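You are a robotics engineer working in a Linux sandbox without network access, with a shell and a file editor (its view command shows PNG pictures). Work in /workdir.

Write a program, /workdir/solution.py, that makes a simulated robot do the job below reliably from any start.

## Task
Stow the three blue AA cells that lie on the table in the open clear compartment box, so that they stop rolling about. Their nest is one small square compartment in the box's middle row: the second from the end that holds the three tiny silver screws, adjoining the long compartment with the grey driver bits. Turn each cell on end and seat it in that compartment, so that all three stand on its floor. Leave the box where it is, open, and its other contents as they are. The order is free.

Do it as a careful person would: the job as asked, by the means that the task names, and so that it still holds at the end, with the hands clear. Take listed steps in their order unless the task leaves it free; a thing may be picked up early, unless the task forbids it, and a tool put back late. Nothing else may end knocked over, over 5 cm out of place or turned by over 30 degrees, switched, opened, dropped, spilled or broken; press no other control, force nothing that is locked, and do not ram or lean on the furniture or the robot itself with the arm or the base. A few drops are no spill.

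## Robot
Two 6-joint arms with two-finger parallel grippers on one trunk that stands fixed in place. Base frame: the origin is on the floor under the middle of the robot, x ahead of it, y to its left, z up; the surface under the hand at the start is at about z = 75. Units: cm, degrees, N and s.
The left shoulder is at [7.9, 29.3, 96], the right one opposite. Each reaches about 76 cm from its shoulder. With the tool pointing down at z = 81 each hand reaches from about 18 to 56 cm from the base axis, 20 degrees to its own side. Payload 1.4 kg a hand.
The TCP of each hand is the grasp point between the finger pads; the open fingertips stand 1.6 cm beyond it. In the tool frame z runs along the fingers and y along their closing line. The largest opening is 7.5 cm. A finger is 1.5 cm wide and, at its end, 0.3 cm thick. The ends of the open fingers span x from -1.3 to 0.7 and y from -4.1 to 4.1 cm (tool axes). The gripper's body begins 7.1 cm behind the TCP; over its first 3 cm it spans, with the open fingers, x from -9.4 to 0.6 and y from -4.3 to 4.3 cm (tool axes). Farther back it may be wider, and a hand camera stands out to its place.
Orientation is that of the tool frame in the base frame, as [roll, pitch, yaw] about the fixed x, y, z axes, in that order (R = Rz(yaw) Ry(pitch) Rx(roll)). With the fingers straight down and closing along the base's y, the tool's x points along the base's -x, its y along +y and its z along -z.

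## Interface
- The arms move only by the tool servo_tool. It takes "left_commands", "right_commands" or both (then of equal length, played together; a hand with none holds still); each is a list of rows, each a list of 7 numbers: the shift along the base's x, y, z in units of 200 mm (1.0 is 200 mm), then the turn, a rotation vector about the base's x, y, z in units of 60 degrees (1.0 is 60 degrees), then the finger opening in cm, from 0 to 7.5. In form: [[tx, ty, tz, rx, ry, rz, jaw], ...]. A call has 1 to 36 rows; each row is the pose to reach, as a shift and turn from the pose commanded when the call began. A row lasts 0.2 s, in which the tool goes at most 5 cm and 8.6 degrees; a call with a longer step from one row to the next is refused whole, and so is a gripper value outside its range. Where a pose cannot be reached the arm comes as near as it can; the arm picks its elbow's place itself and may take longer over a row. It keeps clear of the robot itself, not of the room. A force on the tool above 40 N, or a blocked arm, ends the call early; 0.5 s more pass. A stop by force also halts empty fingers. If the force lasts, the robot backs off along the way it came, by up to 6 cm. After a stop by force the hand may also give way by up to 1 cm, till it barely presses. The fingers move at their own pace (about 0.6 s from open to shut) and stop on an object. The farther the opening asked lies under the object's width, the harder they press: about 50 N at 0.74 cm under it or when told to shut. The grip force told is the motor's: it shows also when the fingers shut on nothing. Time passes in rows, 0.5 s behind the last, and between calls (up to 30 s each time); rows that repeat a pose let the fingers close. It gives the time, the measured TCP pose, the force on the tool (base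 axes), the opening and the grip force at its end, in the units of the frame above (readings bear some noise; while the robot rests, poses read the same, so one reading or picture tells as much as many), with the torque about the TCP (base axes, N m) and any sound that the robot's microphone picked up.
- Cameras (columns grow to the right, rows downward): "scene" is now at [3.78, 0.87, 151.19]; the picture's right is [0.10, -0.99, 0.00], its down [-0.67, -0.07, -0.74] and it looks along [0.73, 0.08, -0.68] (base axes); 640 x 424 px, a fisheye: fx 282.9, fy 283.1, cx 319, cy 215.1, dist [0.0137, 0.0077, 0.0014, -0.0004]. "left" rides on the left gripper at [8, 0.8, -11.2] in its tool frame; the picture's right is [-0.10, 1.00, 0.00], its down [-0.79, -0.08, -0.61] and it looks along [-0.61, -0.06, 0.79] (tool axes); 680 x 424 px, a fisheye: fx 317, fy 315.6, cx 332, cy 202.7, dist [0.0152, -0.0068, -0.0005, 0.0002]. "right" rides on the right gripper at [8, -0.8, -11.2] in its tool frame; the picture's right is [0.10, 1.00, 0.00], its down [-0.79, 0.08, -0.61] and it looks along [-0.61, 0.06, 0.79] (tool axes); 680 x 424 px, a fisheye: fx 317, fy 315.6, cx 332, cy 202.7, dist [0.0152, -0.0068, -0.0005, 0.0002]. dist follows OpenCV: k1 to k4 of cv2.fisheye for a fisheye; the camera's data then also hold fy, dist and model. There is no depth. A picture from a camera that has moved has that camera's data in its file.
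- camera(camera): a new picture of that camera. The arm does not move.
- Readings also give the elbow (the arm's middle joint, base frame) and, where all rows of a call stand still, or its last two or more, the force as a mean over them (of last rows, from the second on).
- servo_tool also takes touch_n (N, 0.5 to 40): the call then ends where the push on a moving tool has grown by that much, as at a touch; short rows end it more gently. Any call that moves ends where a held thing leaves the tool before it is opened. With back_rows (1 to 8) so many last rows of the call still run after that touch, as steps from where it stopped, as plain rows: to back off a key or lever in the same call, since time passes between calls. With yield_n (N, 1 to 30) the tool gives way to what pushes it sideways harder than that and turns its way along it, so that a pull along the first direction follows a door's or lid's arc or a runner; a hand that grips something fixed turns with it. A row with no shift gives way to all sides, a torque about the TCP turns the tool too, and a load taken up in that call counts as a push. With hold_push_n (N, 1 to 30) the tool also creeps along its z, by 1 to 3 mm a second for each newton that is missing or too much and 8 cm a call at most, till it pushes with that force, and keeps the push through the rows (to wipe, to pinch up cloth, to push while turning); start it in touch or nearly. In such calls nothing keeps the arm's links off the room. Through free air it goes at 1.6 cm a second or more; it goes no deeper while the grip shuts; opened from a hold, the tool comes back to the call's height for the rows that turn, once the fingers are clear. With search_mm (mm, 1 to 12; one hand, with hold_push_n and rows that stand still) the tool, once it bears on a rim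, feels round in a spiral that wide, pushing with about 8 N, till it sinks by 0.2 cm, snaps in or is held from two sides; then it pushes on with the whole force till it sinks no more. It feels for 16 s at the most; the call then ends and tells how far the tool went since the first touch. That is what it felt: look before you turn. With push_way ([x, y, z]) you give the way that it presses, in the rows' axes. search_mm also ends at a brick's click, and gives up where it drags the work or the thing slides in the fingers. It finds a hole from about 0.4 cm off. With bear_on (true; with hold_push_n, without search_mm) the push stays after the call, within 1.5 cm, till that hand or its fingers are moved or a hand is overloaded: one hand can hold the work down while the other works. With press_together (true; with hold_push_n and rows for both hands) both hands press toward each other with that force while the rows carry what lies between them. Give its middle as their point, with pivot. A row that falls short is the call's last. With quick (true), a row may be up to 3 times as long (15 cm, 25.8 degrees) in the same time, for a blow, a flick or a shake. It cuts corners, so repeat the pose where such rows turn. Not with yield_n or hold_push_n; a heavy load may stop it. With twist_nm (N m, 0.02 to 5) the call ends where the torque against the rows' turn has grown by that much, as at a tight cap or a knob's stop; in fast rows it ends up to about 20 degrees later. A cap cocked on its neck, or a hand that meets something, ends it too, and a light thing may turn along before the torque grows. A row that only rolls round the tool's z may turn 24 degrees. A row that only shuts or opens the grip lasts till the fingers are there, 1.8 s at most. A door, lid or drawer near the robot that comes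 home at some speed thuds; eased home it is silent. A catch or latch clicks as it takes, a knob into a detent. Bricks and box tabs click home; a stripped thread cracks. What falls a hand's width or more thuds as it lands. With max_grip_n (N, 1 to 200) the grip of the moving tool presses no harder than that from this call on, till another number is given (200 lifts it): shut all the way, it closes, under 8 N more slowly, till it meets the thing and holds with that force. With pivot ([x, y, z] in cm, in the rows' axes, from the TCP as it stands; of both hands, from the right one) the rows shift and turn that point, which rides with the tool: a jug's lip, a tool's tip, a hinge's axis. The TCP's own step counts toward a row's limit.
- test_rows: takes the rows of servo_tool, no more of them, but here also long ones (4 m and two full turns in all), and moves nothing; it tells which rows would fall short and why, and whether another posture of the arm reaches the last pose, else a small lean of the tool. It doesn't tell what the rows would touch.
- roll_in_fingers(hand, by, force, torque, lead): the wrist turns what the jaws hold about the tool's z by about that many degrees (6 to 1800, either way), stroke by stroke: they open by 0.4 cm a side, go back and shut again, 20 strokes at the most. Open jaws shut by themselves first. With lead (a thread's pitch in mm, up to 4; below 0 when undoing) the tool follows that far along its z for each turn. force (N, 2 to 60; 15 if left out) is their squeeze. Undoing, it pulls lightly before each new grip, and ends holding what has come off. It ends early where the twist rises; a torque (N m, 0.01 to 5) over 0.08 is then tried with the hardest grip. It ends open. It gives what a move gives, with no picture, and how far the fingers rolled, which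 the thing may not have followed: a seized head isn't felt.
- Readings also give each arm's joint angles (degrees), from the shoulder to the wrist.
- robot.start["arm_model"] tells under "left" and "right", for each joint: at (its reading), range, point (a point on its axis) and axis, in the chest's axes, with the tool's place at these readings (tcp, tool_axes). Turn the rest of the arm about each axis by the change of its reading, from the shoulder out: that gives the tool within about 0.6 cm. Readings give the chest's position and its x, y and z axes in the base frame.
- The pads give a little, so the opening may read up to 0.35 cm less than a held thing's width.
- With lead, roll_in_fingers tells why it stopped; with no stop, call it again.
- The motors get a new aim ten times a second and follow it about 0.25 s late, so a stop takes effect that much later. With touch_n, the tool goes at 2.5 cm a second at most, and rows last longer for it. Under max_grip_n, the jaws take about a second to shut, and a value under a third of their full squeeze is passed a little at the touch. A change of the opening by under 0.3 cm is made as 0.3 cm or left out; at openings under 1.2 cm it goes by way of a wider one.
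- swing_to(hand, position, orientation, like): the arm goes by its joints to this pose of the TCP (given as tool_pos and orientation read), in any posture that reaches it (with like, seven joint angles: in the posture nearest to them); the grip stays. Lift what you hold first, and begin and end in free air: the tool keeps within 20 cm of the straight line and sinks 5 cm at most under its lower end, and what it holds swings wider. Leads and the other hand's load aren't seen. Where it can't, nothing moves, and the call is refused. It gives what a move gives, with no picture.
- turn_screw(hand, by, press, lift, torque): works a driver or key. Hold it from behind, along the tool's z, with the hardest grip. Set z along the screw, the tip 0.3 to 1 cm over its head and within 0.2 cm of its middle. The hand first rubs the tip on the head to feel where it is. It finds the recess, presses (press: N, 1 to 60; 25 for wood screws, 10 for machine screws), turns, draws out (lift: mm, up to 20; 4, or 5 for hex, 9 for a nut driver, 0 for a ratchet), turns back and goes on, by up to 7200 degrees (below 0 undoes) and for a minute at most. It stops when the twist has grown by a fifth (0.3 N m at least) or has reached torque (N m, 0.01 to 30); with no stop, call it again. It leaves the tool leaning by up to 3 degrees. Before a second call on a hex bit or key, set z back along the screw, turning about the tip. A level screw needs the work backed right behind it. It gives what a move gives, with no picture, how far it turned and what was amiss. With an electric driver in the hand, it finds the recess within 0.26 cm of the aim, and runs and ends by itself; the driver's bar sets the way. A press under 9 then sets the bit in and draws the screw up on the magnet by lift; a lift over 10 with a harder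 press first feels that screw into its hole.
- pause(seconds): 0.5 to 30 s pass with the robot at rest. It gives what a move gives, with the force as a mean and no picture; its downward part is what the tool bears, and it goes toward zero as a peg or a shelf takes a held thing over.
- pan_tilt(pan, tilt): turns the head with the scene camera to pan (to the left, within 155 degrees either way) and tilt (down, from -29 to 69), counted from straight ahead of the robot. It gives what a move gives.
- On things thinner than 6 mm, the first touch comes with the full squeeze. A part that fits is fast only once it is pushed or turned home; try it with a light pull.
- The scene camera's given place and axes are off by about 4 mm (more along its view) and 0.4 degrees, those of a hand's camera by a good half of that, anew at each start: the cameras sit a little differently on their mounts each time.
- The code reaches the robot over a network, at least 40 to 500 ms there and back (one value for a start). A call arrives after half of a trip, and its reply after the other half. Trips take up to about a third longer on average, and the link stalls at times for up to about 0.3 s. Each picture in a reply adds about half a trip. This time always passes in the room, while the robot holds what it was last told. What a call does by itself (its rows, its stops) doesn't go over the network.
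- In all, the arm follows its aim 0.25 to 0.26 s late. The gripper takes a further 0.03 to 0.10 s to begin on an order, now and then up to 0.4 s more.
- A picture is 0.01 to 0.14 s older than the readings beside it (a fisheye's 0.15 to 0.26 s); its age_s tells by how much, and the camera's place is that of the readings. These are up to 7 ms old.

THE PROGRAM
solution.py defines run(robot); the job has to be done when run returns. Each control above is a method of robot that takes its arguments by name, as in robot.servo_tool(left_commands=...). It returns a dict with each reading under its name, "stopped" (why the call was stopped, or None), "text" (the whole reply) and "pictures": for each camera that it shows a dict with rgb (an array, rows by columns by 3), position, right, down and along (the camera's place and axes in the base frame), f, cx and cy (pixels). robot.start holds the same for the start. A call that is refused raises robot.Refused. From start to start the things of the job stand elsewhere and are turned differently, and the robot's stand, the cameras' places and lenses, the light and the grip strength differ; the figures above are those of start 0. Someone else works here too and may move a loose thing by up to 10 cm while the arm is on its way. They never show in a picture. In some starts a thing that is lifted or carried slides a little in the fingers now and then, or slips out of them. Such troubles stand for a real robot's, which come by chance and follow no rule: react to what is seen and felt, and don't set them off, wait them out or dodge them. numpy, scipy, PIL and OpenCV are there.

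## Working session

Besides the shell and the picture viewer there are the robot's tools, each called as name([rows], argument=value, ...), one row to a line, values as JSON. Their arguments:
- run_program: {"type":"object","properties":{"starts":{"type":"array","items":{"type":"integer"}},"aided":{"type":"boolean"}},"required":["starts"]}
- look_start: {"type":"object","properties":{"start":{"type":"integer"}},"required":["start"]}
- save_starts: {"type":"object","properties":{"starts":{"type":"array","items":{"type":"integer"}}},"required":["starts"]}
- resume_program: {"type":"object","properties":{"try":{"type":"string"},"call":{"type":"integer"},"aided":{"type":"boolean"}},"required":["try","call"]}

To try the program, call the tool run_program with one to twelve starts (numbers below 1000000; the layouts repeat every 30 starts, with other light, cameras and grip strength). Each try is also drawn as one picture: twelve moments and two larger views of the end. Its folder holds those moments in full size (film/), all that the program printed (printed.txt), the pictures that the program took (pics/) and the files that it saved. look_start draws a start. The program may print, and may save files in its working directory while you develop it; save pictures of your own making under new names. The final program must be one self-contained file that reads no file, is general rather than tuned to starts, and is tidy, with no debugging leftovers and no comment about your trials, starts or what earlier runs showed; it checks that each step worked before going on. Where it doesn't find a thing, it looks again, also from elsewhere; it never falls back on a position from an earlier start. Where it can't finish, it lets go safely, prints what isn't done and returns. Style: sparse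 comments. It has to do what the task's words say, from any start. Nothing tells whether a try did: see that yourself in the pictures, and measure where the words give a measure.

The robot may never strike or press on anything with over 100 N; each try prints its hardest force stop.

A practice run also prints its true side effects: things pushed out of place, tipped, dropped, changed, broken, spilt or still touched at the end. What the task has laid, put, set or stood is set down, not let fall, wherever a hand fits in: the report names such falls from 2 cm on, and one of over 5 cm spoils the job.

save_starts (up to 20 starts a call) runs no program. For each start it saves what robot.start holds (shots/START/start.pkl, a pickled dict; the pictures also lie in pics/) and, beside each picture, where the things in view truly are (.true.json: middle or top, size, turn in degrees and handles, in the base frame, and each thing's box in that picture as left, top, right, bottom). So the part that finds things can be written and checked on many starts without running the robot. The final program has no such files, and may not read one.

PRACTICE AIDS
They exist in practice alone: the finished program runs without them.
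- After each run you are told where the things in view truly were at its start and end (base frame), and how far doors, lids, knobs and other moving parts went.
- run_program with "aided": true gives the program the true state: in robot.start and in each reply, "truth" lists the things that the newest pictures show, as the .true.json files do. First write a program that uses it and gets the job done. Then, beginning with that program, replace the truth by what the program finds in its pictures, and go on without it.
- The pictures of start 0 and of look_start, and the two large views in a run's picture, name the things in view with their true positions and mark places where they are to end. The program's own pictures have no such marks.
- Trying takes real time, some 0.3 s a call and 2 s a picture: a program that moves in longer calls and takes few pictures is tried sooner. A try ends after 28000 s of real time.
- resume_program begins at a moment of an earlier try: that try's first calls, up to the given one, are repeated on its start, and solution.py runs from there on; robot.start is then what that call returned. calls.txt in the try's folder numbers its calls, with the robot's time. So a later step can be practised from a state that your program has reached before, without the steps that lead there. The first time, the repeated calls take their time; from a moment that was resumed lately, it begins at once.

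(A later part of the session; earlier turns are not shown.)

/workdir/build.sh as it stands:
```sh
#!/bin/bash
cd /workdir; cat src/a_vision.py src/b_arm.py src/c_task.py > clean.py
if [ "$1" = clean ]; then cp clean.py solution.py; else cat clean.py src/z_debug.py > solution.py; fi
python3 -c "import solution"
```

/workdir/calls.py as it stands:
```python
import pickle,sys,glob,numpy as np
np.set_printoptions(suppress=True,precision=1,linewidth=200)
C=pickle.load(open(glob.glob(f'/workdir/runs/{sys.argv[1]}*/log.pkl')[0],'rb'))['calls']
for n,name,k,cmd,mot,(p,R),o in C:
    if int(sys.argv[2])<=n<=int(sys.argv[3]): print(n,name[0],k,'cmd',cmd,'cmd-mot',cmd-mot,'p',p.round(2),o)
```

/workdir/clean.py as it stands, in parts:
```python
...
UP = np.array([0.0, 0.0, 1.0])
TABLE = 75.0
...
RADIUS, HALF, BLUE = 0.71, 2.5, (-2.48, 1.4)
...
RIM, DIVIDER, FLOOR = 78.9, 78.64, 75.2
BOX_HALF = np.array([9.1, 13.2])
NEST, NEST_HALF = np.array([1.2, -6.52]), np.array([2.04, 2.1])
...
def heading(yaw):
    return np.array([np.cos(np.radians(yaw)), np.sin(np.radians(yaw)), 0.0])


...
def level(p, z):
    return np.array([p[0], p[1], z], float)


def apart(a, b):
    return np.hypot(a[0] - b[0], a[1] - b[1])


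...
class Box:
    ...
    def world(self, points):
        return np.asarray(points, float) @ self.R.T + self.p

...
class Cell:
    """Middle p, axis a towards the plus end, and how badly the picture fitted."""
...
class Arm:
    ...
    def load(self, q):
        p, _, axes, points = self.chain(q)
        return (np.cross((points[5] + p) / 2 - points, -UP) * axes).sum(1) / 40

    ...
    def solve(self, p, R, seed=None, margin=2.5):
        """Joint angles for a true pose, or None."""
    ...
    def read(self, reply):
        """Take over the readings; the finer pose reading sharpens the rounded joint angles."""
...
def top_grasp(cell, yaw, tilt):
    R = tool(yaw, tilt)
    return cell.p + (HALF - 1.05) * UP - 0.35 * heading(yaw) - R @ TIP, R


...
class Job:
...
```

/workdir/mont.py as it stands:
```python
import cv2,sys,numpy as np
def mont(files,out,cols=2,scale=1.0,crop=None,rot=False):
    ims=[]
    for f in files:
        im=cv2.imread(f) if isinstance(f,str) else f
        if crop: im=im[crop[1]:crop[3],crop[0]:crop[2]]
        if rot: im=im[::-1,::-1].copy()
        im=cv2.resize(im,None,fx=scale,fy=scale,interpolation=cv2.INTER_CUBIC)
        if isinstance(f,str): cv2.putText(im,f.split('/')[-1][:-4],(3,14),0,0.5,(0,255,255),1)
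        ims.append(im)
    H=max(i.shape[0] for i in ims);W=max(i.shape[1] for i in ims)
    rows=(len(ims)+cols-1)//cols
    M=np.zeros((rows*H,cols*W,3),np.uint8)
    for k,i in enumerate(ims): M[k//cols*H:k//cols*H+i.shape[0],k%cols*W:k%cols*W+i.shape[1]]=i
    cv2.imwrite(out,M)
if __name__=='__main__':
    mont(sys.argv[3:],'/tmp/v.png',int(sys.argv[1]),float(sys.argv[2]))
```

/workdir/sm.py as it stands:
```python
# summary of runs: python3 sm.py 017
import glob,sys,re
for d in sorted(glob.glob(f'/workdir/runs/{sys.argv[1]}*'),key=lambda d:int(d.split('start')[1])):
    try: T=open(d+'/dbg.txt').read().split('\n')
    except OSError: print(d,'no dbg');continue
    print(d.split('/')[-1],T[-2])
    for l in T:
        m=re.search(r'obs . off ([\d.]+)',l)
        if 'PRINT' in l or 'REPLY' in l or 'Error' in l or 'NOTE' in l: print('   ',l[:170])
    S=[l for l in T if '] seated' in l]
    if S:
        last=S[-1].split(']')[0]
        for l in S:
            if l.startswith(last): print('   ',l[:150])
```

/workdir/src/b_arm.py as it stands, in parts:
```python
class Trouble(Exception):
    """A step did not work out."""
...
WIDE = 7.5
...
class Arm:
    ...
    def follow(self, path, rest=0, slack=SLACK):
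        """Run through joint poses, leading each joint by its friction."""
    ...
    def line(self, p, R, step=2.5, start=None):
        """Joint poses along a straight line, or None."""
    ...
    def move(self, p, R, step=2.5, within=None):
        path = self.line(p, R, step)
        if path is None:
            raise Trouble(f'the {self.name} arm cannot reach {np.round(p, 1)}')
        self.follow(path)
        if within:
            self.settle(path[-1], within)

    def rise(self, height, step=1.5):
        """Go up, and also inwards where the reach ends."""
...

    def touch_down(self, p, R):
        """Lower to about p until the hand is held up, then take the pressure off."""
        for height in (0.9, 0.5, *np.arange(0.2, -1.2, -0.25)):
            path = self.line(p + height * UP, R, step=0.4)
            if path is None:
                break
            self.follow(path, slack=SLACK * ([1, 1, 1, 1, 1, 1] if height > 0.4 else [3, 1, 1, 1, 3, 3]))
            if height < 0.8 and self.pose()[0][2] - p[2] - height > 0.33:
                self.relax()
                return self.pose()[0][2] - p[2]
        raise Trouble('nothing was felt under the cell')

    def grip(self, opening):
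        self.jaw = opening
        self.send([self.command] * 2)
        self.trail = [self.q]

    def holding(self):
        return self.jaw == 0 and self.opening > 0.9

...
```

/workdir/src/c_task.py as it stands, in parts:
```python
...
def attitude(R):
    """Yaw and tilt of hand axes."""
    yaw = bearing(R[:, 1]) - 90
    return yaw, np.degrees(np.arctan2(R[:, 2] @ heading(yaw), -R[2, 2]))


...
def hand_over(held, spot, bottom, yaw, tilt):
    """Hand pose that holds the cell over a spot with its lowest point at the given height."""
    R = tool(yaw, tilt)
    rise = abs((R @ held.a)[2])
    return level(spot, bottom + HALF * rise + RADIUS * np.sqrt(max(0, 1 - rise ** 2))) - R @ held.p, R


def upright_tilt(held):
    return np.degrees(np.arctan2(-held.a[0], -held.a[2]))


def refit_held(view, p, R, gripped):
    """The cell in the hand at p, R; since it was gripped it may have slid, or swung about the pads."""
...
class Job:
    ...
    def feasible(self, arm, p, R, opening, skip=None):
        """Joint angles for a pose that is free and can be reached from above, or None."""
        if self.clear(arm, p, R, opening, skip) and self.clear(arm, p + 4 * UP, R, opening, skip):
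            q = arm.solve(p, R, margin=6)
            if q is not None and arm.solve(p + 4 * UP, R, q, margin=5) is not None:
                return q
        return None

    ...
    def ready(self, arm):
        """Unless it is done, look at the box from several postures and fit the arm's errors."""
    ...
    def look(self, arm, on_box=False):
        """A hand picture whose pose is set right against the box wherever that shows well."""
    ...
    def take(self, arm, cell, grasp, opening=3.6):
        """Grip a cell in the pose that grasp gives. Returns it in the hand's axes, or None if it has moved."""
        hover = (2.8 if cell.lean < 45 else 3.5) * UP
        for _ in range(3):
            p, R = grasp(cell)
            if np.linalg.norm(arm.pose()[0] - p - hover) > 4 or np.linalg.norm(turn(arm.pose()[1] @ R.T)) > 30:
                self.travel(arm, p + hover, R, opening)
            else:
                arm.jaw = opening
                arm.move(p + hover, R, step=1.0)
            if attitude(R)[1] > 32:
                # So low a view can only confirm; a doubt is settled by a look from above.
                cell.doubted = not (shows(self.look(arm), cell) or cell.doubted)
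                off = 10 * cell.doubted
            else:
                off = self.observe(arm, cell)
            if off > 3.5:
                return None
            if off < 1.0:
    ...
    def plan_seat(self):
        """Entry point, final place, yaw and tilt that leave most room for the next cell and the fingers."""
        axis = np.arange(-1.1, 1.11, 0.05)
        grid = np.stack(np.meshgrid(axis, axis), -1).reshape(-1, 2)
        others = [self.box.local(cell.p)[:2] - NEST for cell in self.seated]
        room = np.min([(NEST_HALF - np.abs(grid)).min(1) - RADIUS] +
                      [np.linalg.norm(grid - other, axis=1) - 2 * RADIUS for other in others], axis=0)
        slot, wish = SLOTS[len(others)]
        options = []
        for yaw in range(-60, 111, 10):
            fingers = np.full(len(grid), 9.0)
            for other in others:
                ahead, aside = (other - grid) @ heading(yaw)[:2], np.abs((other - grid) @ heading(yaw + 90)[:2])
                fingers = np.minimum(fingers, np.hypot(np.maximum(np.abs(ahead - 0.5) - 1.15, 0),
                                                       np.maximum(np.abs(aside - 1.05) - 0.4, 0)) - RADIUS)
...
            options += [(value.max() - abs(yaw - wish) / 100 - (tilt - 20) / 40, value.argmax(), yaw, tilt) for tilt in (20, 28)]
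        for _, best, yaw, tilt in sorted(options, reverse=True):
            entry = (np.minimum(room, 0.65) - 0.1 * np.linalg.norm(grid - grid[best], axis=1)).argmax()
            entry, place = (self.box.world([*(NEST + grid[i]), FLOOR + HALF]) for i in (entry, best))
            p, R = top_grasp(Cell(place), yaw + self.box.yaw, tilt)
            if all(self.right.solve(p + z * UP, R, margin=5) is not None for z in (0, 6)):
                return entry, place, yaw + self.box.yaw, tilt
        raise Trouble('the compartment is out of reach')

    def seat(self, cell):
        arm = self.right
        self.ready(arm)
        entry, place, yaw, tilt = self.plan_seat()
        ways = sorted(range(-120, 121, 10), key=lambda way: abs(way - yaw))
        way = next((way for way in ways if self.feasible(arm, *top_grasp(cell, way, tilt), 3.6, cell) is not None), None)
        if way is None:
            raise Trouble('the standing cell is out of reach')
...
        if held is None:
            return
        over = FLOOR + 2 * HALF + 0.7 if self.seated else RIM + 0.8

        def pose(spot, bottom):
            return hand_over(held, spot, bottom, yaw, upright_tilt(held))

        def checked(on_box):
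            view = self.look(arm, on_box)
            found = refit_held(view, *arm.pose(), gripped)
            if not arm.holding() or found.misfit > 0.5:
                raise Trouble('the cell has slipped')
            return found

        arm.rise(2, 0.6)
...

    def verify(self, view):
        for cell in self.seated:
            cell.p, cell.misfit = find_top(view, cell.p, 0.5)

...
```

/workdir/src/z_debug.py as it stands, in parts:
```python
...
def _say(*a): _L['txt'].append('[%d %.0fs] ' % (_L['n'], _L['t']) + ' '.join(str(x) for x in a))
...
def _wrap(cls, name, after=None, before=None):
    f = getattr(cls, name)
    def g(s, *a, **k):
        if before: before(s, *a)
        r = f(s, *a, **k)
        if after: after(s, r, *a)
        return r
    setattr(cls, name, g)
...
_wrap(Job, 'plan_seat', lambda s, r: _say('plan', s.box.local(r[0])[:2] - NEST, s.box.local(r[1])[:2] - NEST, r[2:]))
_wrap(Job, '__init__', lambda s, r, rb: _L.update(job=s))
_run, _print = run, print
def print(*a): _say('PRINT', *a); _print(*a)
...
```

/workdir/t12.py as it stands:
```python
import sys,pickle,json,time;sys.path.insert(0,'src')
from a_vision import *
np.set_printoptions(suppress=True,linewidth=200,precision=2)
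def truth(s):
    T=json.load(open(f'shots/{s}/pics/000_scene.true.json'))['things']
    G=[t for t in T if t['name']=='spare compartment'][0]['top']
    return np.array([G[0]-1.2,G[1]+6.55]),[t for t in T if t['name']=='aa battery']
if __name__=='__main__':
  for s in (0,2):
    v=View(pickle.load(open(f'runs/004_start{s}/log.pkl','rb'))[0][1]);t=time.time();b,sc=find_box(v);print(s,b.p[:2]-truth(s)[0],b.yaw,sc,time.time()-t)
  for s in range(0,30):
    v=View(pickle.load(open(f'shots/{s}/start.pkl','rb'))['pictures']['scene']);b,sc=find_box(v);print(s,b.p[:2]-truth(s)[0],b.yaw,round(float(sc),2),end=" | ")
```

```bash
cd /workdir && grep -E 'plan' runs/018_start5/dbg.txt | cut -c1-150| head -3; cat > t33.py <<'E'
import pickle
exec(open('clean.py').read())
from t12 import truth
class Rb: pass
rb=Rb();rb.start=pickle.load(open('shots/0/start.pkl','rb'));job=Job(rb)
print(sorted({tuple(np.round(truth(s)[0]).tolist()) for s in range(30)}))
for B in((51.8,0),(51.8,-5),(46.8,0),(41.8,0)):
    box=Box(*B,0);print(B)
    for tilt in(20,28,36):
        o=[]
        for yaw in range(-40,111,15):
            p,R=top_grasp(Cell(box.world([*NEST+[.3,.6],FLOOR+HALF])),yaw,tilt);q=job.right.solve(p+5.7*UP,R,margin=-8);q2=job.right.solve(p,R,margin=-8)
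            o.append('%d:%s'%(yaw,'--' if q is None or q2 is None else '%.0f(%.0f)'%(q[2],min((q2-job.right.limits[:,0]).min(),(job.right.limits[:,1]-q2).min()))))
        print(' ',tilt,' '.join(o))
E
python3 t33.py
```

```text
[42 84s] plan [-0.65 -0.7 ] [-1.05 -1.  ] (np.float64(0.0), 20)
[137 232s] plan [0.65 0.1 ] [ 1. -1.] (np.float64(0.0), 20)
[207 344s] plan [0.65 0.1 ] [ 1. -1.] (np.float64(0.0), 20)
[(42.0, -10.0), (42.0, -5.0), (42.0, -0.0), (47.0, -10.0), (47.0, -5.0), (47.0, -0.0), (52.0, -10.0), (52.0, -5.0)]
(51.8, 0)
  20 -40:-- -25:36(31) -10:44(38) 5:48(42) 20:50(44) 35:50(44) 50:48(42) 65:44(37) 80:35(31) 95:-- 110:--
  28 -40:38(30) -25:53(43) -10:62(52) 5:68(59) 20:70(62) 35:70(62) 50:68(58) 65:62(52) 80:53(42) 95:37(28) 110:--
  36 -40:48(35) -25:65(53) -10:76(65) 5:82(73) 20:85(76) 35:85(75) 50:82(73) 65:75(64) 80:64(52) 95:46(34) 110:--
(51.8, -5)
  20 -40:48(32) -25:54(39) -10:59(45) 5:62(48) 20:63(50) 35:62(49) 50:60(46) 65:56(41) 80:50(34) 95:41(26) 110:--
  28 -40:58(40) -25:67(50) -10:74(59) 5:78(64) 20:79(66) 35:78(64) 50:75(60) 65:69(53) 80:61(43) 95:48(30) 110:--
  36 -40:66(46) -25:78(60) -10:86(67) 5:91(77) 20:93(77) 35:92(78) 50:88(70) 65:80(62) 80:69(50) 95:53(33) 110:--
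(46.8, 0)
  20 -40:59(34) -25:64(41) -10:69(47) 5:71(51) 20:73(54) 35:73(54) 50:72(52) 65:70(49) 80:66(43) 95:60(36) 110:54(28)
  28 -40:64(38) -25:74(50) -10:80(59) 5:85(65) 20:87(69) 35:88(69) 50:86(66) 65:82(61) 80:76(52) 95:67(42) 110:56(29)
  36 -40:69(42) -25:81(57) -10:91(63) 5:97(72) 20:100(71) 35:100(70) 50:98(72) 65:93(65) 80:84(58) 95:73(47) 110:57(29)
(41.8, 0)
  20 -40:77(40) -25:81(47) -10:85(53) 5:87(57) 20:89(60) 35:89(61) 50:89(59) 65:87(56) 80:84(52) 95:80(45) 110:76(38)
  28 -40:80(41) -25:88(54) -10:94(63) 5:98(70) 20:101(69) 35:101(68) 50:100(69) 65:97(68) 80:92(61) 95:86(51) 110:78(36)
  36 -40:83(38) -25:94(55) -10:102(61) 5:108(62) 20:112(59) 35:112(58) 50:111(59) 65:107(63) 80:100(59) 95:91(51) 110:79(33)
```

```bash
cd /workdir && awk -F'[[ ]' '$2>=128 && $2<=270' runs/018_start5/dbg.txt | grep -E 'held \[|obs r|PRINT|down|grip 0' | cut -c1-170 | head -30; python3 show.py 018_start5 | tr -d "(),'[]" | cut -c1-600
```

```text
[128 211s] grip 0 1.29 tip [-13.05  15.24  75.16]
[128 211s] carry r [  0.   -19.5   75.71] yaw -90 tilt -47 held [-0.31 -0.    1.77]
[135 229s] down [0.07 0.14 0.5 ]
[139 237s] obs r off 0.4 loc [ -0.22 -19.55  77.49] yaw -180 lean 0 mis 0.17 ev 1.0 err [ 0.08  0.15 -0.01] yaw -77.0 tilt 90
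[143 242s] grip 0 1.29 tip [ -0.62 -19.72  78.95]
[146 245s] held [0.71 0.03 3.17] d [-0.02  0.03  0.05] tilt 18.5 loc [  0.99 -16.22  82.09] yaw 1 lean 1 mis 0.09 ev 0.0 err [-0.01  0.18 -0.11] yaw 109.0 tilt 91
[149 249s] held [0.7  0.03 3.12] d [-0.03  0.03 -0.  ] tilt 18.8 loc [ 1.29 -6.63 83.29] yaw 157 lean 1 mis 0.09 ev 0.0 err [-0.01  0.17  0.09] yaw 148.0 tilt 90
[149 249s] PRINT Setback: the right arm cannot reach [ 53.5 -11.2  86.6]
[157 260s] down [-0.06 -0.04  0.01]
[174 283s] grip 0 1.32 tip [-3.96 30.89 75.21]
[174 283s] carry l [-12.9    4.    75.71] yaw 225 tilt 0 held [-0.19  0.    1.19]
[183 298s] down [ 0.07 -0.07 -0.27]
[190 313s] obs r off 0.6 loc [-13.32   4.27  75.68] yaw 46 lean 90 mis 0.09 ev 6.2 err [ 0.08 -0.03 -0.02] yaw 46.0 tilt 22
[196 323s] grip 0 1.25 tip [-13.8    3.85  75.37]
[196 323s] carry r [ -6.   -27.    75.71] yaw -90 tilt -47 held [-0.28  0.    1.9 ]
[205 342s] down [ 0.14 -0.04  0.05]
[209 349s] obs r off 0.2 loc [ -5.69 -27.06  77.49] yaw -180 lean 0 mis 0.08 ev 1.0 err [ 0.11  0.34 -0.01] yaw 22.0 tilt 90
[215 356s] grip 0 1.29 tip [ -6.03 -26.93  79.04]
[218 361s] held [0.76 0.01 3.1 ] d [-0.06  0.01 -0.03] tilt 18.3 loc [  1.03 -16.38  82.12] yaw 2 lean 2 mis 0.10 ev 0.0 err [-0.07  0.12  0.02] yaw 114.0 tilt 90
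[221 365s] held [0.76 0.03 3.05] d [-0.06  0.03 -0.07] tilt 18.9 loc [ 1.35 -6.53 83.42] yaw 172 lean 1 mis 0.09 ev 0.0 err [-0.15  0.17  0.12] yaw 166.0 tilt 91
[221 365s] PRINT Setback: the right arm cannot reach [ 53.6 -11.2  86.5]
[229 378s] down [-0.01  0.03 -0.01]
[239 391s] obs r off 0.2 loc [ -5.68 -26.87  77.5 ] yaw -180 lean 0 mis 0.13 ev 1.0 err [ 0.12  0.23 -0.  ] yaw 119.0 tilt 90
[241 394s] obs r off 0.1 loc [ -5.68 -26.79  77.49] yaw -180 lean 0 mis 0.09 ev 1.0 err [ 0.12  0.31 -0.01] yaw 119.0 tilt 90
[244 398s] grip 0 1.29 tip [ -6.12 -26.65  78.86]
[247 402s] held [0.63 0.01 3.06] d [-0.08  0.01  0.  ] tilt 17.0 loc [  0.99 -16.35  82.16] yaw 4 lean 3 mis 0.12 ev 0.0 err [-0.11  0.15  0.06] yaw 13.0 tilt 90
[248 405s] PRINT Setback: the right arm cannot reach [ 53.6 -11.2  86.5]
[256 416s] down [ 0.12 -0.12  0.03]
[266 430s] PRINT Setback: the cell is not where it was
7 s 9 r 11 r 13 r 15 r 17 r 19 r 21 r 23 r 25 r 27 r 44 r 52 r 55 r 59 r 64 r 69 r 80 r 86 s 88 l 90 l 92 l 94 l 96 l 98 l 100 l 118 l 123 r 125 r 139 r 146 r 149 r 165 s 167 l 169 l 190 r 192 r 209 r 218 r 221 r 237 s 239 r 241 r 247 r 264 s 266 r 272 s 274 r 276 r 282 r 286 r 302 s 304 r 306 r 324 r 326 r 342 r 350 r 354 r
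```

```bash
cd /workdir && python3 calls.py 018_start5 145 150; python3 calls.py 018_start5 52 58; awk -F'[[ ]' '$2>=144 && $2<=150' runs/018_start5/dbg.txt | grep fix; python3 show.py 018_start5 264 266 -k 2
```

```text
145 r 5 cmd [10.9 47.4 68.1 50.8 94.8 10.7] cmd-mot [ 0.2  0.6 -0.6  0.1  0.4  0.1] p [ 52.7 -21.   85.3] 1.29
147 r 6 cmd [17.1 54.8 51.4 61.8 96.3 16.6] cmd-mot [ 0.2  0.9 -1.3  0.8  0.4  0.3] p [ 53.4 -15.2  86.5] 1.29
148 r 4 cmd [21.3 59.9 41.9 66.6 97.6 20.7] cmd-mot [ 0.3  0.7 -0.8  0.4  0.7  0.5] p [ 53.5 -11.3  86.5] 1.29
150 r 17 cmd [ 6.3 45.  80.6 40.7 92.8  6.4] cmd-mot [-0.3  0.4  0.1 -0.1 -0.3 -0.3] p [ 51.4 -24.5  81.9] 1.29
53 r 5 cmd [16.7 50.3 62.2 55.5 96.3 16.1] cmd-mot [ 0.4  0.8 -0.9  0.5  0.5  0.6] p [ 52.1 -16.2  85.4] 1.29
54 r 5 cmd [21.1 54.1 55.1 59.1 97.6 20.3] cmd-mot [ 0.2  0.7 -0.5  0.   0.2  0.4] p [ 52.  -12.1  85.5] 1.29
56 r 1 cmd [21.2 52.2 56.8 57.1 97.9 20.3] cmd-mot [ 0.2 -1.1  0.4 -0.4  0.3  0.1] p [ 52.1 -12.   85.3] 1.29
57 r 1 cmd [21.2 52.1 56.9 57.  97.9 20.3] cmd-mot [ 0.2 -1.2  0.5 -0.5  0.2  0.1] p [ 52.1 -12.   85.3] 1.29
58 r 1 cmd [21.2 51.9 57.  56.9 97.  20.3] cmd-mot [ 0.2 -0.8 -0.2 -0.1 -0.3  0. ] p [ 52.  -12.   85.4] 1.29
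[146 245s]   fix 0.93 [-0.1  -0.01 -0.  ] [-0.01  0.08 -0.06]
[149 249s]   fix 0.92 [-0.5  -0.11 -0.1 ] [-0.01 -0.05 -0.04]
```

View /tmp/v.png

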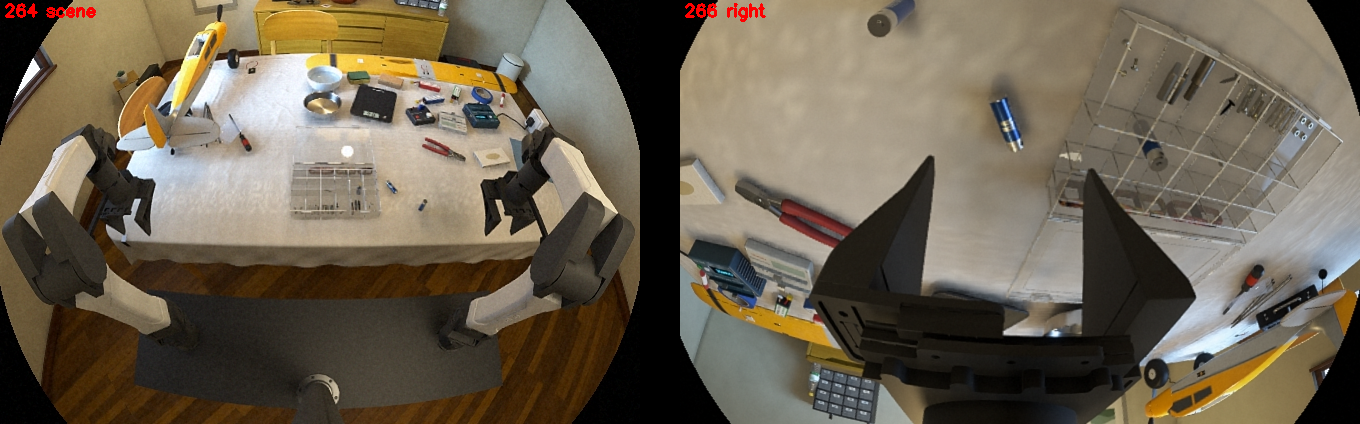

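```bash
cd /workdir && python3 - <<'E'
s=open('src/b_arm.py').read()
s=s.replace('''    def touch_down(self''','''    def creep(self, p, R):
        """Go to a pose in short steps; False as soon as the hand is held off its line."""
        path = self.line(p, R, 0.55)
        for q in path or []:
            for allowed in (0.3, 0.35, 0.45):
                self.follow([q])
                if np.linalg.norm(self.pose()[0] - self.pose(q)[0]) < allowed:
                    break
            else:
                return False
        return path is not None

    def touch_down(self''')
open('src/b_arm.py','w').write(s)
s=open('src/c_task.py').read()
a=s.index('        options = []\n');b=s.index('    def verify')
s=s[:a]+'''        options = []
        for yaw, tilt in product(range(-60, 111, 10), (20, 26, 32)):
            fingers, behind = np.full(len(grid), 9.0), 0.3 + np.tan(np.radians(tilt))
            for other in others:
                ahead, aside = (other - grid) @ heading(yaw)[:2], np.abs((other - grid) @ heading(yaw + 90)[:2])
                fingers = np.minimum(fingers, np.hypot(ahead - np.clip(ahead, -behind, 1.65), aside - np.clip(aside, 0.65, 1.45)) - RADIUS)
            value = 10 * np.minimum(np.minimum(room + 0.1, fingers), 0.36) - np.linalg.norm(grid - slot, axis=1)
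            best = grid[value.argmax()]
            entry = grid[(np.minimum(room, 0.75) - 0.1 * np.linalg.norm(grid - best, axis=1)).argmax()]
            entry, place = (self.box.world([*(NEST + at), FLOOR + HALF]) for at in (entry, best))
            p, R = top_grasp(Cell(place), yaw + self.box.yaw, tilt)
            low, high = (self.right.solve(p + z * UP, R, margin=6) for z in (0, 6))
            if low is not None and high is not None:
                merit = value.max() - abs(yaw - wish) / 100 - tilt / 30 - max(0, 66 - high[2]) / 12
                options.append((merit, (entry, place, yaw + self.box.yaw, tilt)))
        if not options:
            raise Trouble('the compartment is out of reach')
        return max(options, key=lambda option: option[0])[1]

    def seat(self, cell):
        arm = self.right
        self.ready(arm)
        entry, place, yaw, tilt = self.plan_seat()
        ways = sorted(range(-120, 121, 10), key=abs)
        way = next((way for way in ways if self.feasible(arm, *top_grasp(cell, way, tilt), 3.6, cell) is not None), None)
        if way is None:
            raise Trouble('the standing cell is out of reach')
        held = gripped = self.take(arm, cell, partial(top_grasp, yaw=way, tilt=tilt))
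        if held is None:
            return
        over = FLOOR + 2 * HALF + 0.7 if self.seated else RIM + 0.8

        def pose(spot, bottom):
            return hand_over(held, spot, bottom, yaw, upright_tilt(held))

        def checked(on_box):
            found = refit_held(self.look(arm, on_box), *arm.pose(), gripped)
            if not arm.holding() or found.misfit > 0.5:
                raise Trouble('the cell has slipped')
            return found

        arm.rise(5.8 if any(other.lean < 45 for other in self.loose if other is not cell) else 2, 0.6)
        arm.move(*pose(self.box.world([NEST[0], -BOX_HALF[1] - 3, 0]), RIM + 0.8), step=1.0)
        held = checked(False)
        arm.move(*pose(entry - 4 * self.box.R[:, 1], over), step=1.2)
        for _ in range(6):
            arm.move(*pose(entry, over), step=1.0, within=0.15)
            held = checked(True)
            if apart(arm.pose()[0], pose(entry, over)[0]) < 0.22 and arm.creep(*pose(entry, RIM - 1.5)):
                break
        else:
            raise Trouble('the cell does not go into the compartment')
        self.look(arm, on_box=True)
        arm.move(*pose(place, FLOOR + 1.5), step=0.3, within=0.12)
        self.look(arm, on_box=True)
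        if arm.touch_down(*pose(place, FLOOR)) > 0.8:
            raise Trouble('the cell does not reach the floor')
        p, R = arm.pose()
        arm.grip(1.9)
        self.loose.remove(cell)
        self.seated.append(Cell(level(p + R @ held.p, FLOOR + HALF)))
        arm.rise(2.2, 0.4)
        arm.jaw = WIDE
        arm.rise(3)
        self.verify(self.look(arm, on_box=True))

'''+s[b:]
s=s.replace("            if attitude(R)[1] > 32:","            if attitude(R)[1] > 35:")
open('src/c_task.py','w').write(s)
s=open('src/z_debug.py').read()
s=s.replace("_wrap(Job, '__init__'","_wrap(Arm, 'creep', lambda s, r, p, R: _say('creep' if r else 'NOTE creep blocked', s.pose()[0] - p, 'J3 %.0f' % s.q[2]))\n_wrap(Job, '__init__'")
open('src/z_debug.py','w').write(s)
E
./build.sh; python3 t16.py | grep -o 'seat [^|]*\|FAIL[^|]*' | paste - - - | sort | uniq -c
```

```text
      6 seat 0/20 	seat 0/20 	seat 80/20 
      2 seat 0/20 	seat 0/20 	seat 80/26 
     14 seat 0/20 	seat 0/20 	seat 90/20 
      8 seat 0/20 	seat 0/26 	seat 80/26 
```

```bash
cd /workdir && python3 - <<'E'
s=open('src/c_task.py').read()
s=s.replace('''        arm.rise(5.8 if any(other.lean < 45 for other in self.loose if other is not cell) else 2, 0.6)
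        arm.move(*pose(self.box.world([NEST[0], -BOX_HALF[1] - 3, 0]), RIM + 0.8), step=1.0)
''','''        lift = 5.9 if any(other.lean < 45 for other in self.loose if other is not cell) else 2
        arm.rise(lift, 0.6)
        arm.move(*pose(self.box.world([NEST[0], -BOX_HALF[1] - 3, 0]), max(TABLE + lift, RIM + 0.8)), step=1.0)
''')
open('src/c_task.py','w').write(s)
E
./build.sh
```

```text
(no output)
```

run_program(starts=[5,9,12,13,14,15], aided=true)

```text
start 5: the program ran to its end; ended at 399 s after 258 calls; force stops 0; side effects: none; picture: runs/019_start5/film.png
truly, at the start (base frame, cm): aa battery middle [61.0, 16.2, 75.7], turned 111.0 degrees; spare compartment top [52.9, -11.6, 75.2], turned 90.0 degrees; aa battery middle [53.0, -31.7, 75.7], turned -13.0 degrees; aa battery middle [48.1, 26.4, 75.7], turned 173.0 degrees; nylon wing screw middle [45.7, 1.0, 75.5], turned -90.0 degrees; nylon wing screw middle [45.5, 0.1, 75.5], turned 90.0 degrees; bit holder middle [45.9, -10.1, 75.6], turned 88.0 degrees; steel bolt middle [45.8, -1.3, 75.4], turned 89.0 degrees; flat driver bit middle [47.1, -12.4, 75.5], turned -90.0 degrees; cross driver bit middle [47.1, -11.4, 75.5], turned -92.0 degrees; steel bolt middle [45.8, -4.3, 75.4], turned 96.0 degrees; steel bolt middle [45.5, -3.9, 75.4], turned -83.0 degrees; steel bolt middle [45.7, -2.8, 75.4], turned 94.0 degrees; compartment box middle [51.8, -5.0, 76.9], turned 90.0 degrees; servo lead hank middle [59.6, -1.0, 76.4], turned 90.0 degrees; servo lead hank middle [59.6, -15.2, 76.7], turned 90.0 degrees
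truly, at the end (base frame, cm): aa battery middle [54.1, -12.8, 77.7], turned 164.0 degrees; spare compartment top [53.0, -11.6, 75.2], turned 90.0 degrees; aa battery middle [52.2, -12.5, 77.7], turned 164.0 degrees; aa battery middle [52.9, -10.3, 77.7], turned 164.0 degrees; short screw middle [45.6, -16.8, 75.4], turned 141.0 degrees; short screw middle [47.7, -16.5, 75.4], turned -6.0 degrees; short screw middle [46.8, -15.6, 75.4], turned -82.0 degrees; flat driver bit middle [47.1, -12.4, 75.5], turned -90.0 degrees; cross driver bit middle [47.1, -11.4, 75.5], turned -92.0 degrees; bit holder middle [46.0, -10.1, 75.7], turned 88.0 degrees; rudder middle [68.4, 55.7, 90.6], turned to 0.0 degrees (shut 0.0, open 25.0)
truly, parts that move: rudder turns from 0 (shut) to 25 (open) degrees: 0 at the start, 0 to 0 on the way, 0 at the end; compartment box lid turns from 0 (shut) to 181 (open) degrees: 181 at the start, 181 to 181 on the way, 181 at the end
seated 3

start 9: the program ran to its end; ended at 458 s after 269 calls; force stops 0; side effects: none; picture: runs/019_start9/film.png
truly, at the start (base frame, cm): aa battery middle [40.0, 26.8, 75.7], turned 36.0 degrees; spare compartment top [52.9, -11.6, 75.2], turned 90.0 degrees; aa battery middle [57.6, -31.6, 75.7], turned -156.0 degrees; aa battery middle [51.6, 19.2, 75.7], turned -126.0 degrees; bit holder middle [45.9, -10.1, 75.6], turned 88.0 degrees; cross driver bit middle [47.1, -11.4, 75.5], turned -92.0 degrees; flat driver bit middle [47.1, -12.4, 75.5], turned -90.0 degrees; steel bolt middle [45.5, -3.9, 75.4], turned -83.0 degrees; steel bolt middle [45.7, -2.8, 75.4], turned 94.0 degrees; nylon wing screw middle [45.7, 1.0, 75.5], turned -90.0 degrees; steel bolt middle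 [45.8, -1.3, 75.4], turned 89.0 degrees; compartment box middle [51.8, -5.0, 76.9], turned 90.0 degrees; servo lead hank middle [59.6, -15.2, 76.7], turned 90.0 degrees; servo lead hank middle [59.6, -8.9, 76.4], turned 90.0 degrees; servo lead hank middle [59.6, -1.0, 76.4], turned 90.0 degrees; compartment box lid middle [70.1, -5.0, 78.0], turned to 181.0 degrees (shut 0.0, open 181.0)
truly, at the end (base frame, cm): aa battery middle [53.2, -10.4, 77.7], turned 164.0 degrees; spare compartment top [53.0, -11.6, 75.2], turned 90.0 degrees; aa battery middle [51.9, -12.6, 77.7], turned 164.0 degrees; flat driver bit middle [47.1, -12.4, 75.5], turned -90.0 degrees; cross driver bit middle [47.1, -11.4, 75.5], turned -92.0 degrees; bit holder middle [46.0, -10.1, 75.6], turned 88.0 degrees; rudder middle [68.4, 55.7, 90.6], turned to 0.0 degrees (shut 0.0, open 25.0)
truly, parts that move: compartment box lid turns from 0 (shut) to 181 (open) degrees: 181 at the start, 181 to 181 on the way, 181 at the end; rudder turns from 0 (shut) to 25 (open) degrees: 0 at the start, 0 to 0 on the way, 0 at the end; kitchen scale tare button slides from 0 (shut) to 2 (open) mm: -0 at the start, -0 to -0 on the way, -0 at the end
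seated 3

start 12: the program ran to its end; ended at 494 s after 298 calls; force stops 0; side effects: none; picture: runs/019_start12/film.png
truly, at the start (base frame, cm): aa battery middle [56.6, 15.7, 75.7], turned -168.0 degrees; spare compartment top [52.9, -11.6, 75.2], turned 90.0 degrees; aa battery middle [59.7, -34.1, 75.7], turned 112.0 degrees; aa battery middle [41.6, 14.3, 75.7], turned 95.0 degrees; bit holder middle [45.9, -10.1, 75.6], turned 88.0 degrees; flat driver bit middle [47.1, -12.4, 75.5], turned -90.0 degrees; cross driver bit middle [47.1, -11.4, 75.5], turned -92.0 degrees; steel bolt middle [45.8, -4.3, 75.4], turned 96.0 degrees; black screw middle [47.4, -5.7, 75.5], turned 83.0 degrees; steel bolt middle [45.5, -3.9, 75.4], turned -83.0 degrees; steel bolt middle [45.7, -2.8, 75.4], turned 94.0 degrees; brass bolt middle [46.1, -2.2, 75.4], turned -88.0 degrees; steel bolt middle [45.8, -1.3, 75.4], turned 89.0 degrees; nylon wing screw middle [45.5, 0.1, 75.5], turned 90.0 degrees; compartment box middle [51.8, -5.0, 76.9], turned 90.0 degrees; nylon wing screw middle [45.7, 1.0, 75.5], turned -90.0 degrees
truly, at the end (base frame, cm): aa battery middle [52.1, -10.4, 77.7], turned 154.0 degrees; spare compartment top [53.0, -11.6, 75.2], turned 90.0 degrees; aa battery middle [52.1, -12.7, 77.7], turned 164.0 degrees; aa battery middle [54.2, -12.3, 77.7], turned 164.0 degrees; flat driver bit middle [47.1, -12.4, 75.5], turned -90.0 degrees; cross driver bit middle [47.1, -11.4, 75.5], turned -92.0 degrees; bit holder middle [46.0, -10.1, 75.6], turned 88.0 degrees; rudder middle [68.4, 55.7, 90.6], turned to 0.0 degrees (shut 0.0, open 25.0)
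truly, parts that move: rudder turns from 0 (shut) to 25 (open) degrees: 0 at the start, 0 to 0 on the way, 0 at the end; servo tester power button slides from 0 (shut) to 2 (open) mm: -0 at the start, -0 to -0 on the way, -0 at the end; kitchen scale tare button slides from 0 (shut) to 2 (open) mm: -0 at the start, -0 to -0 on the way, -0 at the end; servo tester knob turns from -120 (shut) to 120 (open) degrees: -120 at the start, -120 to -120 on the way, -120 at the end; compartment box lid turns from 0 (shut) to 181 (open) degrees: 181 at the start, 181 to 181 on the way, 181 at the end; left box catch turns from 0 (shut) to 80 (open) degrees: 80 at the start, 80 to 80 on the way, 80 at the end
seated 3

start 13: the program ran to its end; ended at 480 s after 278 calls; force stops 0; side effects: none; picture: runs/019_start13/film.png
truly, at the start (base frame, cm): aa battery middle [45.2, 31.7, 75.7], turned -7.0 degrees; spare compartment top [48.0, -6.6, 75.2], turned 90.0 degrees; aa battery middle [53.9, -29.0, 75.7], turned 128.0 degrees; aa battery middle [34.0, 19.8, 75.7], turned -135.0 degrees; bit holder middle [40.9, -5.1, 75.6], turned 88.0 degrees; flat driver bit middle [42.1, -7.4, 75.5], turned -90.0 degrees; cross driver bit middle [42.1, -6.4, 75.5], turned -92.0 degrees; steel bolt middle [40.8, 0.7, 75.4], turned 96.0 degrees; steel bolt middle [40.5, 1.1, 75.4], turned -83.0 degrees; steel bolt middle [40.7, 2.2, 75.4], turned 94.0 degrees; brass bolt middle [41.1, 2.9, 75.4], turned -88.0 degrees; steel bolt middle [40.8, 3.7, 75.4], turned 89.0 degrees; nylon wing screw middle [40.5, 5.1, 75.5], turned 90.0 degrees; compartment box middle [46.8, 0.0, 76.9], turned 90.0 degrees; nylon wing screw middle [40.7, 6.0, 75.5], turned -90.0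 degrees; nylon wing screw middle [40.5, 6.9, 75.5], turned 90.0 degrees
truly, at the end (base frame, cm): aa battery middle [47.9, -5.7, 77.7], turned 164.0 degrees; spare compartment top [48.0, -6.6, 75.2], turned 90.0 degrees; aa battery middle [46.9, -7.6, 77.7], turned 164.0 degrees; aa battery middle [49.1, -7.6, 77.7], turned 164.0 degrees; hex nut middle [39.6, 11.6, 75.4], turned 130.0 degrees; hex nut middle [39.6, 9.9, 75.4], turned 107.0 degrees; rudder middle [63.4, 60.7, 90.6], turned to 0.0 degrees (shut 0.0, open 25.0); nylon wing screw middle [40.7, 7.8, 75.5], turned -90.0 degrees; nylon wing screw middle [40.5, 6.9, 75.5], turned 90.0 degrees; elevator middle [64.1, 60.9, 84.2], turned to -0.0 degrees (shut 0.0, open 25.0); nylon wing screw middle [40.7, 6.0, 75.5], turned -90.0 degrees; flat driver bit middle [42.1, -7.4, 75.5], turned -90.0 degrees; nylon wing screw middle [40.5, 5.1, 75.5], turned 90.0 degrees; pliers middle [65.8, -41.7, 75.8], turned -118.0 degrees
truly, parts that move: rudder turns from 0 (shut) to 25 (open) degrees: 0 at the start, 0 to 0 on the way, 0 at the end; elevator turns from 0 (shut) to 25 (open) degrees: -0 at the start, -0 to -0 on the way, -0 at the end; servo tester power button slides from 0 (shut) to 2 (open) mm: -0 at the start, -0 to -0 on the way, -0 at the end; kitchen scale tare button slides from 0 (shut) to 2 (open) mm: -0 at the start, -0 to -0 on the way, -0 at the end; compartment box lid turns from 0 (shut) to 181 (open) degrees: 181 at the start, 181 to 181 on the way, 181 at the end; left box catch turns from 0 (shut) to 80 (open) degrees: 80 at the start, 80 to 80 on the way, 80 at the end; servo tester knob turns from -120 (shut) to 120 (open) degrees: -120 at the start, -120 to -120 on the way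, -120 at the end
seated 3

start 14: the program ran to its end; ended at 482 s after 254 calls; force stops 0; side effects: none; picture: runs/019_start14/film.png
truly, at the start (base frame, cm): aa battery middle [39.7, 24.5, 75.7], turned 103.0 degrees; spare compartment top [47.9, -16.6, 75.2], turned 90.0 degrees; aa battery middle [44.5, -37.0, 75.7], turned 135.0 degrees; aa battery middle [34.1, 23.0, 75.7], turned 23.0 degrees; nylon wing screw middle [40.7, -2.2, 75.5], turned -90.0 degrees; nylon wing screw middle [40.5, -3.1, 75.5], turned 90.0 degrees; steel bolt middle [40.8, -9.3, 75.4], turned 96.0 degrees; bit holder middle [40.9, -15.1, 75.6], turned 88.0 degrees; steel bolt middle [40.5, -8.9, 75.4], turned -83.0 degrees; steel bolt middle [40.7, -7.8, 75.4], turned 94.0 degrees; nylon wing screw middle [40.7, -4.0, 75.5], turned -90.0 degrees; steel bolt middle [40.8, -6.3, 75.4], turned 89.0 degrees; brass bolt middle [41.1, -7.2, 75.4], turned -88.0 degrees; nylon wing screw middle [40.5, -4.9, 75.5], turned 90.0 degrees; cross driver bit middle [42.1, -16.4, 75.5], turned -92.0 degrees; flat driver bit middle [42.1, -17.4, 75.5], turned -90.0 degrees
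truly, at the end (base frame, cm): aa battery middle [47.7, -15.9, 77.7], turned 164.0 degrees; spare compartment top [48.0, -16.6, 75.2], turned 90.0 degrees; aa battery middle [47.0, -17.6, 77.7], turned 164.0 degrees; aa battery middle [49.0, -17.5, 77.7], turned 164.0 degrees; flat driver bit middle [42.1, -17.4, 75.5], turned -90.0 degrees; cross driver bit middle [42.1, -16.4, 75.5], turned -92.0 degrees; bit holder middle [41.0, -15.1, 75.6], turned 88.0 degrees; rudder middle [63.4, 50.7, 90.6], turned to 0.0 degrees (shut 0.0, open 25.0); elevator middle [64.1, 50.9, 84.2], turned to -0.0 degrees (shut 0.0, open 25.0); servo lead hank middle [54.6, -20.2, 76.7], turned 90.0 degrees; steel bolt middle [40.8, -9.3, 75.4], turned 96.0 degrees; steel bolt middle [40.7, -7.8, 75.4], turned 94.0 degrees; compartment box middle [46.8, -10.0, 76.9], turned 90.0 degrees; pliers middle [65.8, -51.7, 75.8], turned -118.0 degrees
truly, parts that move: rudder turns from 0 (shut) to 25 (open) degrees: 0 at the start, 0 to 0 on the way, 0 at the end; elevator turns from 0 (shut) to 25 (open) degrees: -0 at the start, -0 to -0 on the way, -0 at the end; compartment box lid turns from 0 (shut) to 181 (open) degrees: 181 at the start, 181 to 181 on the way, 181 at the end; left box catch turns from 0 (shut) to 80 (open) degrees: 80 at the start, 80 to 80 on the way, 80 at the end
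seated 3

start 15: the program ran to its end; ended at 423 s after 284 calls; force stops 0; side effects: none; picture: runs/019_start15/film.png
truly, at the start (base frame, cm): aa battery middle [31.9, 11.4, 75.7], turned 130.0 degrees; spare compartment top [47.9, -11.6, 75.2], turned 90.0 degrees; aa battery middle [58.0, -31.7, 75.7], turned 92.0 degrees; aa battery middle [50.4, 13.6, 75.7], turned 156.0 degrees; flat driver bit middle [42.1, -12.4, 75.5], turned -90.0 degrees; bit holder middle [40.9, -10.1, 75.6], turned 88.0 degrees; cross driver bit middle [42.1, -11.4, 75.5], turned -92.0 degrees; nylon wing screw middle [40.7, 2.8, 75.5], turned -90.0 degrees; nylon wing screw middle [40.5, 1.9, 75.5], turned 90.0 degrees; steel bolt middle [40.8, -4.3, 75.4], turned 96.0 degrees; nylon wing screw middle [40.7, 1.0, 75.5], turned -90.0 degrees; steel bolt middle [40.5, -3.9, 75.4], turned -83.0 degrees; nylon wing screw middle [40.5, 0.1, 75.5], turned 90.0 degrees; steel bolt middle [40.7, -2.8, 75.4], turned 94.0 degrees; compartment box middle [46.8, -5.0, 76.9], turned 90.0 degrees; steel bolt middle [40.8, -1.3, 75.4], turned 89.0 degrees
truly, at the end (base frame, cm): aa battery middle [49.0, -12.5, 77.7], turned 164.0 degrees; spare compartment top [48.0, -11.6, 75.2], turned 90.0 degrees; aa battery middle [47.2, -12.5, 77.7], turned 164.0 degrees; aa battery middle [48.1, -10.7, 77.7], turned 164.0 degrees; rudder middle [63.4, 55.7, 90.6], turned to 0.0 degrees (shut 0.0, open 25.0); flat driver bit middle [42.1, -12.4, 75.5], turned -90.0 degrees; elevator middle [64.1, 55.9, 84.2], turned to -0.0 degrees (shut 0.0, open 25.0); cross driver bit middle [42.1, -11.4, 75.5], turned -92.0 degrees; bit holder middle [41.0, -10.1, 75.6], turned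 88.0 degrees; hex nut middle [39.6, 6.6, 75.4], turned 130.0 degrees; hex nut middle [41.2, 7.0, 75.4], turned 176.0 degrees; pliers middle [65.8, -46.7, 75.8], turned -118.0 degrees; servo lead hank middle [54.6, -15.2, 76.7], turned 90.0 degrees; hex nut middle [39.6, 4.9, 75.4], turned 107.0 degrees; hex nut middle [41.2, 5.3, 75.4], turned 153.0 degrees
truly, parts that move: rudder turns from 0 (shut) to 25 (open) degrees: 0 at the start, 0 to 0 on the way, 0 at the end; elevator turns from 0 (shut) to 25 (open) degrees: -0 at the start, -0 to -0 on the way, -0 at the end; kitchen scale tare button slides from 0 (shut) to 2 (open) mm: -0 at the start, -0 to -0 on the way, -0 at the end; compartment box lid turns from 0 (shut) to 181 (open) degrees: 181 at the start, 181 to 181 on the way, 181 at the end; servo tester power button slides from 0 (shut) to 2 (open) mm: -0 at the start, -0 to -0 on the way, -0 at the end; servo tester knob turns from -120 (shut) to 120 (open) degrees: -120 at the start, -120 to -120 on the way, -120 at the end
seated 3
```

```bash
cd /workdir; python3 sm.py 019
```

```text
019_start5 [258 399s] end cpu 16
    [255 393s] seated [-0.82 -0.91] moved [-0.06 -0.02] score 0.86 err [-0.02  0.07  0.  ] yaw 164.0 tilt 90
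    [255 393s] seated [ 1.08 -1.14] moved [-0.14  0.06] score 0.72 err [-0.02  0.14  0.  ] yaw 164.0 tilt 90
    [255 393s] seated [-0.16  1.17] moved [-0.18 -0.1 ] score 0.79 err [-0.06 -0.05  0.  ] yaw 164.0 tilt 90
019_start9 [269 458s] end cpu 17
    [266 452s] seated [-1.07 -1.  ] moved [ 0.1  -0.06] score 0.96 err [0.03 0.08 0.  ] yaw 164.0 tilt 90
    [266 452s] seated [ 0.8  -0.99] moved [-0.14  0.06] score 0.80 err [-0.1   0.09  0.  ] yaw 164.0 tilt 90
    [266 452s] seated [0.25 1.12] moved [-0.1   0.02] score 0.99 err [ 0.05 -0.    0.  ] yaw 164.0 tilt 90
019_start12 [298 494s] end cpu 19
    [295 487s] seated [-0.92 -1.16] moved [ 0.06 -0.06] score 0.87 err [-0.02  0.02  0.  ] yaw 164.0 tilt 90
    [295 487s] seated [ 1.06 -0.71] moved [-0.06  0.06] score 0.78 err [-0.14  0.07  0.  ] yaw 164.0 tilt 90
    [295 487s] seated [-0.85  1.12] moved [-0.26 -0.06] score 0.90 err [0.05 0.   0.  ] yaw 154.0 tilt 90
019_start13 [278 480s] end cpu 16
    [275 473s] seated [-1.03 -1.01] moved [-0.02 -0.02] score 0.92 err [0.07 0.07 0.  ] yaw 164.0 tilt 90
    [275 473s] seated [ 1.09 -1.06] moved [-0.06 -0.02] score 0.83 err [-0.01  0.02  0.  ] yaw 164.0 tilt 90
    [275 473s] seated [-0.03  0.85] moved [-0.1  -0.06] score 0.87 err [0.07 0.03 0.  ] yaw 164.0 tilt 90
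019_start14 [254 482s] end cpu 15
    [251 475s] seated [-0.95 -0.93] moved [0.06 0.06] score 0.89 err [0.05 0.15 0.  ] yaw 164.0 tilt 90
    [251 475s] seated [ 1.03 -0.94] moved [-0.02 -0.1 ] score 0.79 err [0.03 0.04 0.  ] yaw 164.0 tilt 90
    [251 475s] seated [-0.26  0.75] moved [-0.18 -0.1 ] score 0.74 err [0.04 0.13 0.  ] yaw 164.0 tilt 90
019_start15 [284 423s] end cpu 19
    [281 417s] seated [-0.73 -0.93] moved [ 0.14 -0.06] score 0.91 err [0.07 0.05 0.  ] yaw 164.0 tilt 90
    [281 417s] seated [ 0.95 -0.92] moved [-0.1   0.02] score 0.91 err [-0.05  0.06  0.  ] yaw 164.0 tilt 90
    [281 417s] seated [0.07 0.88] moved [-0.06 -0.14] score 0.95 err [-0.03  0.06  0.  ] yaw 164.0 tilt 90
```

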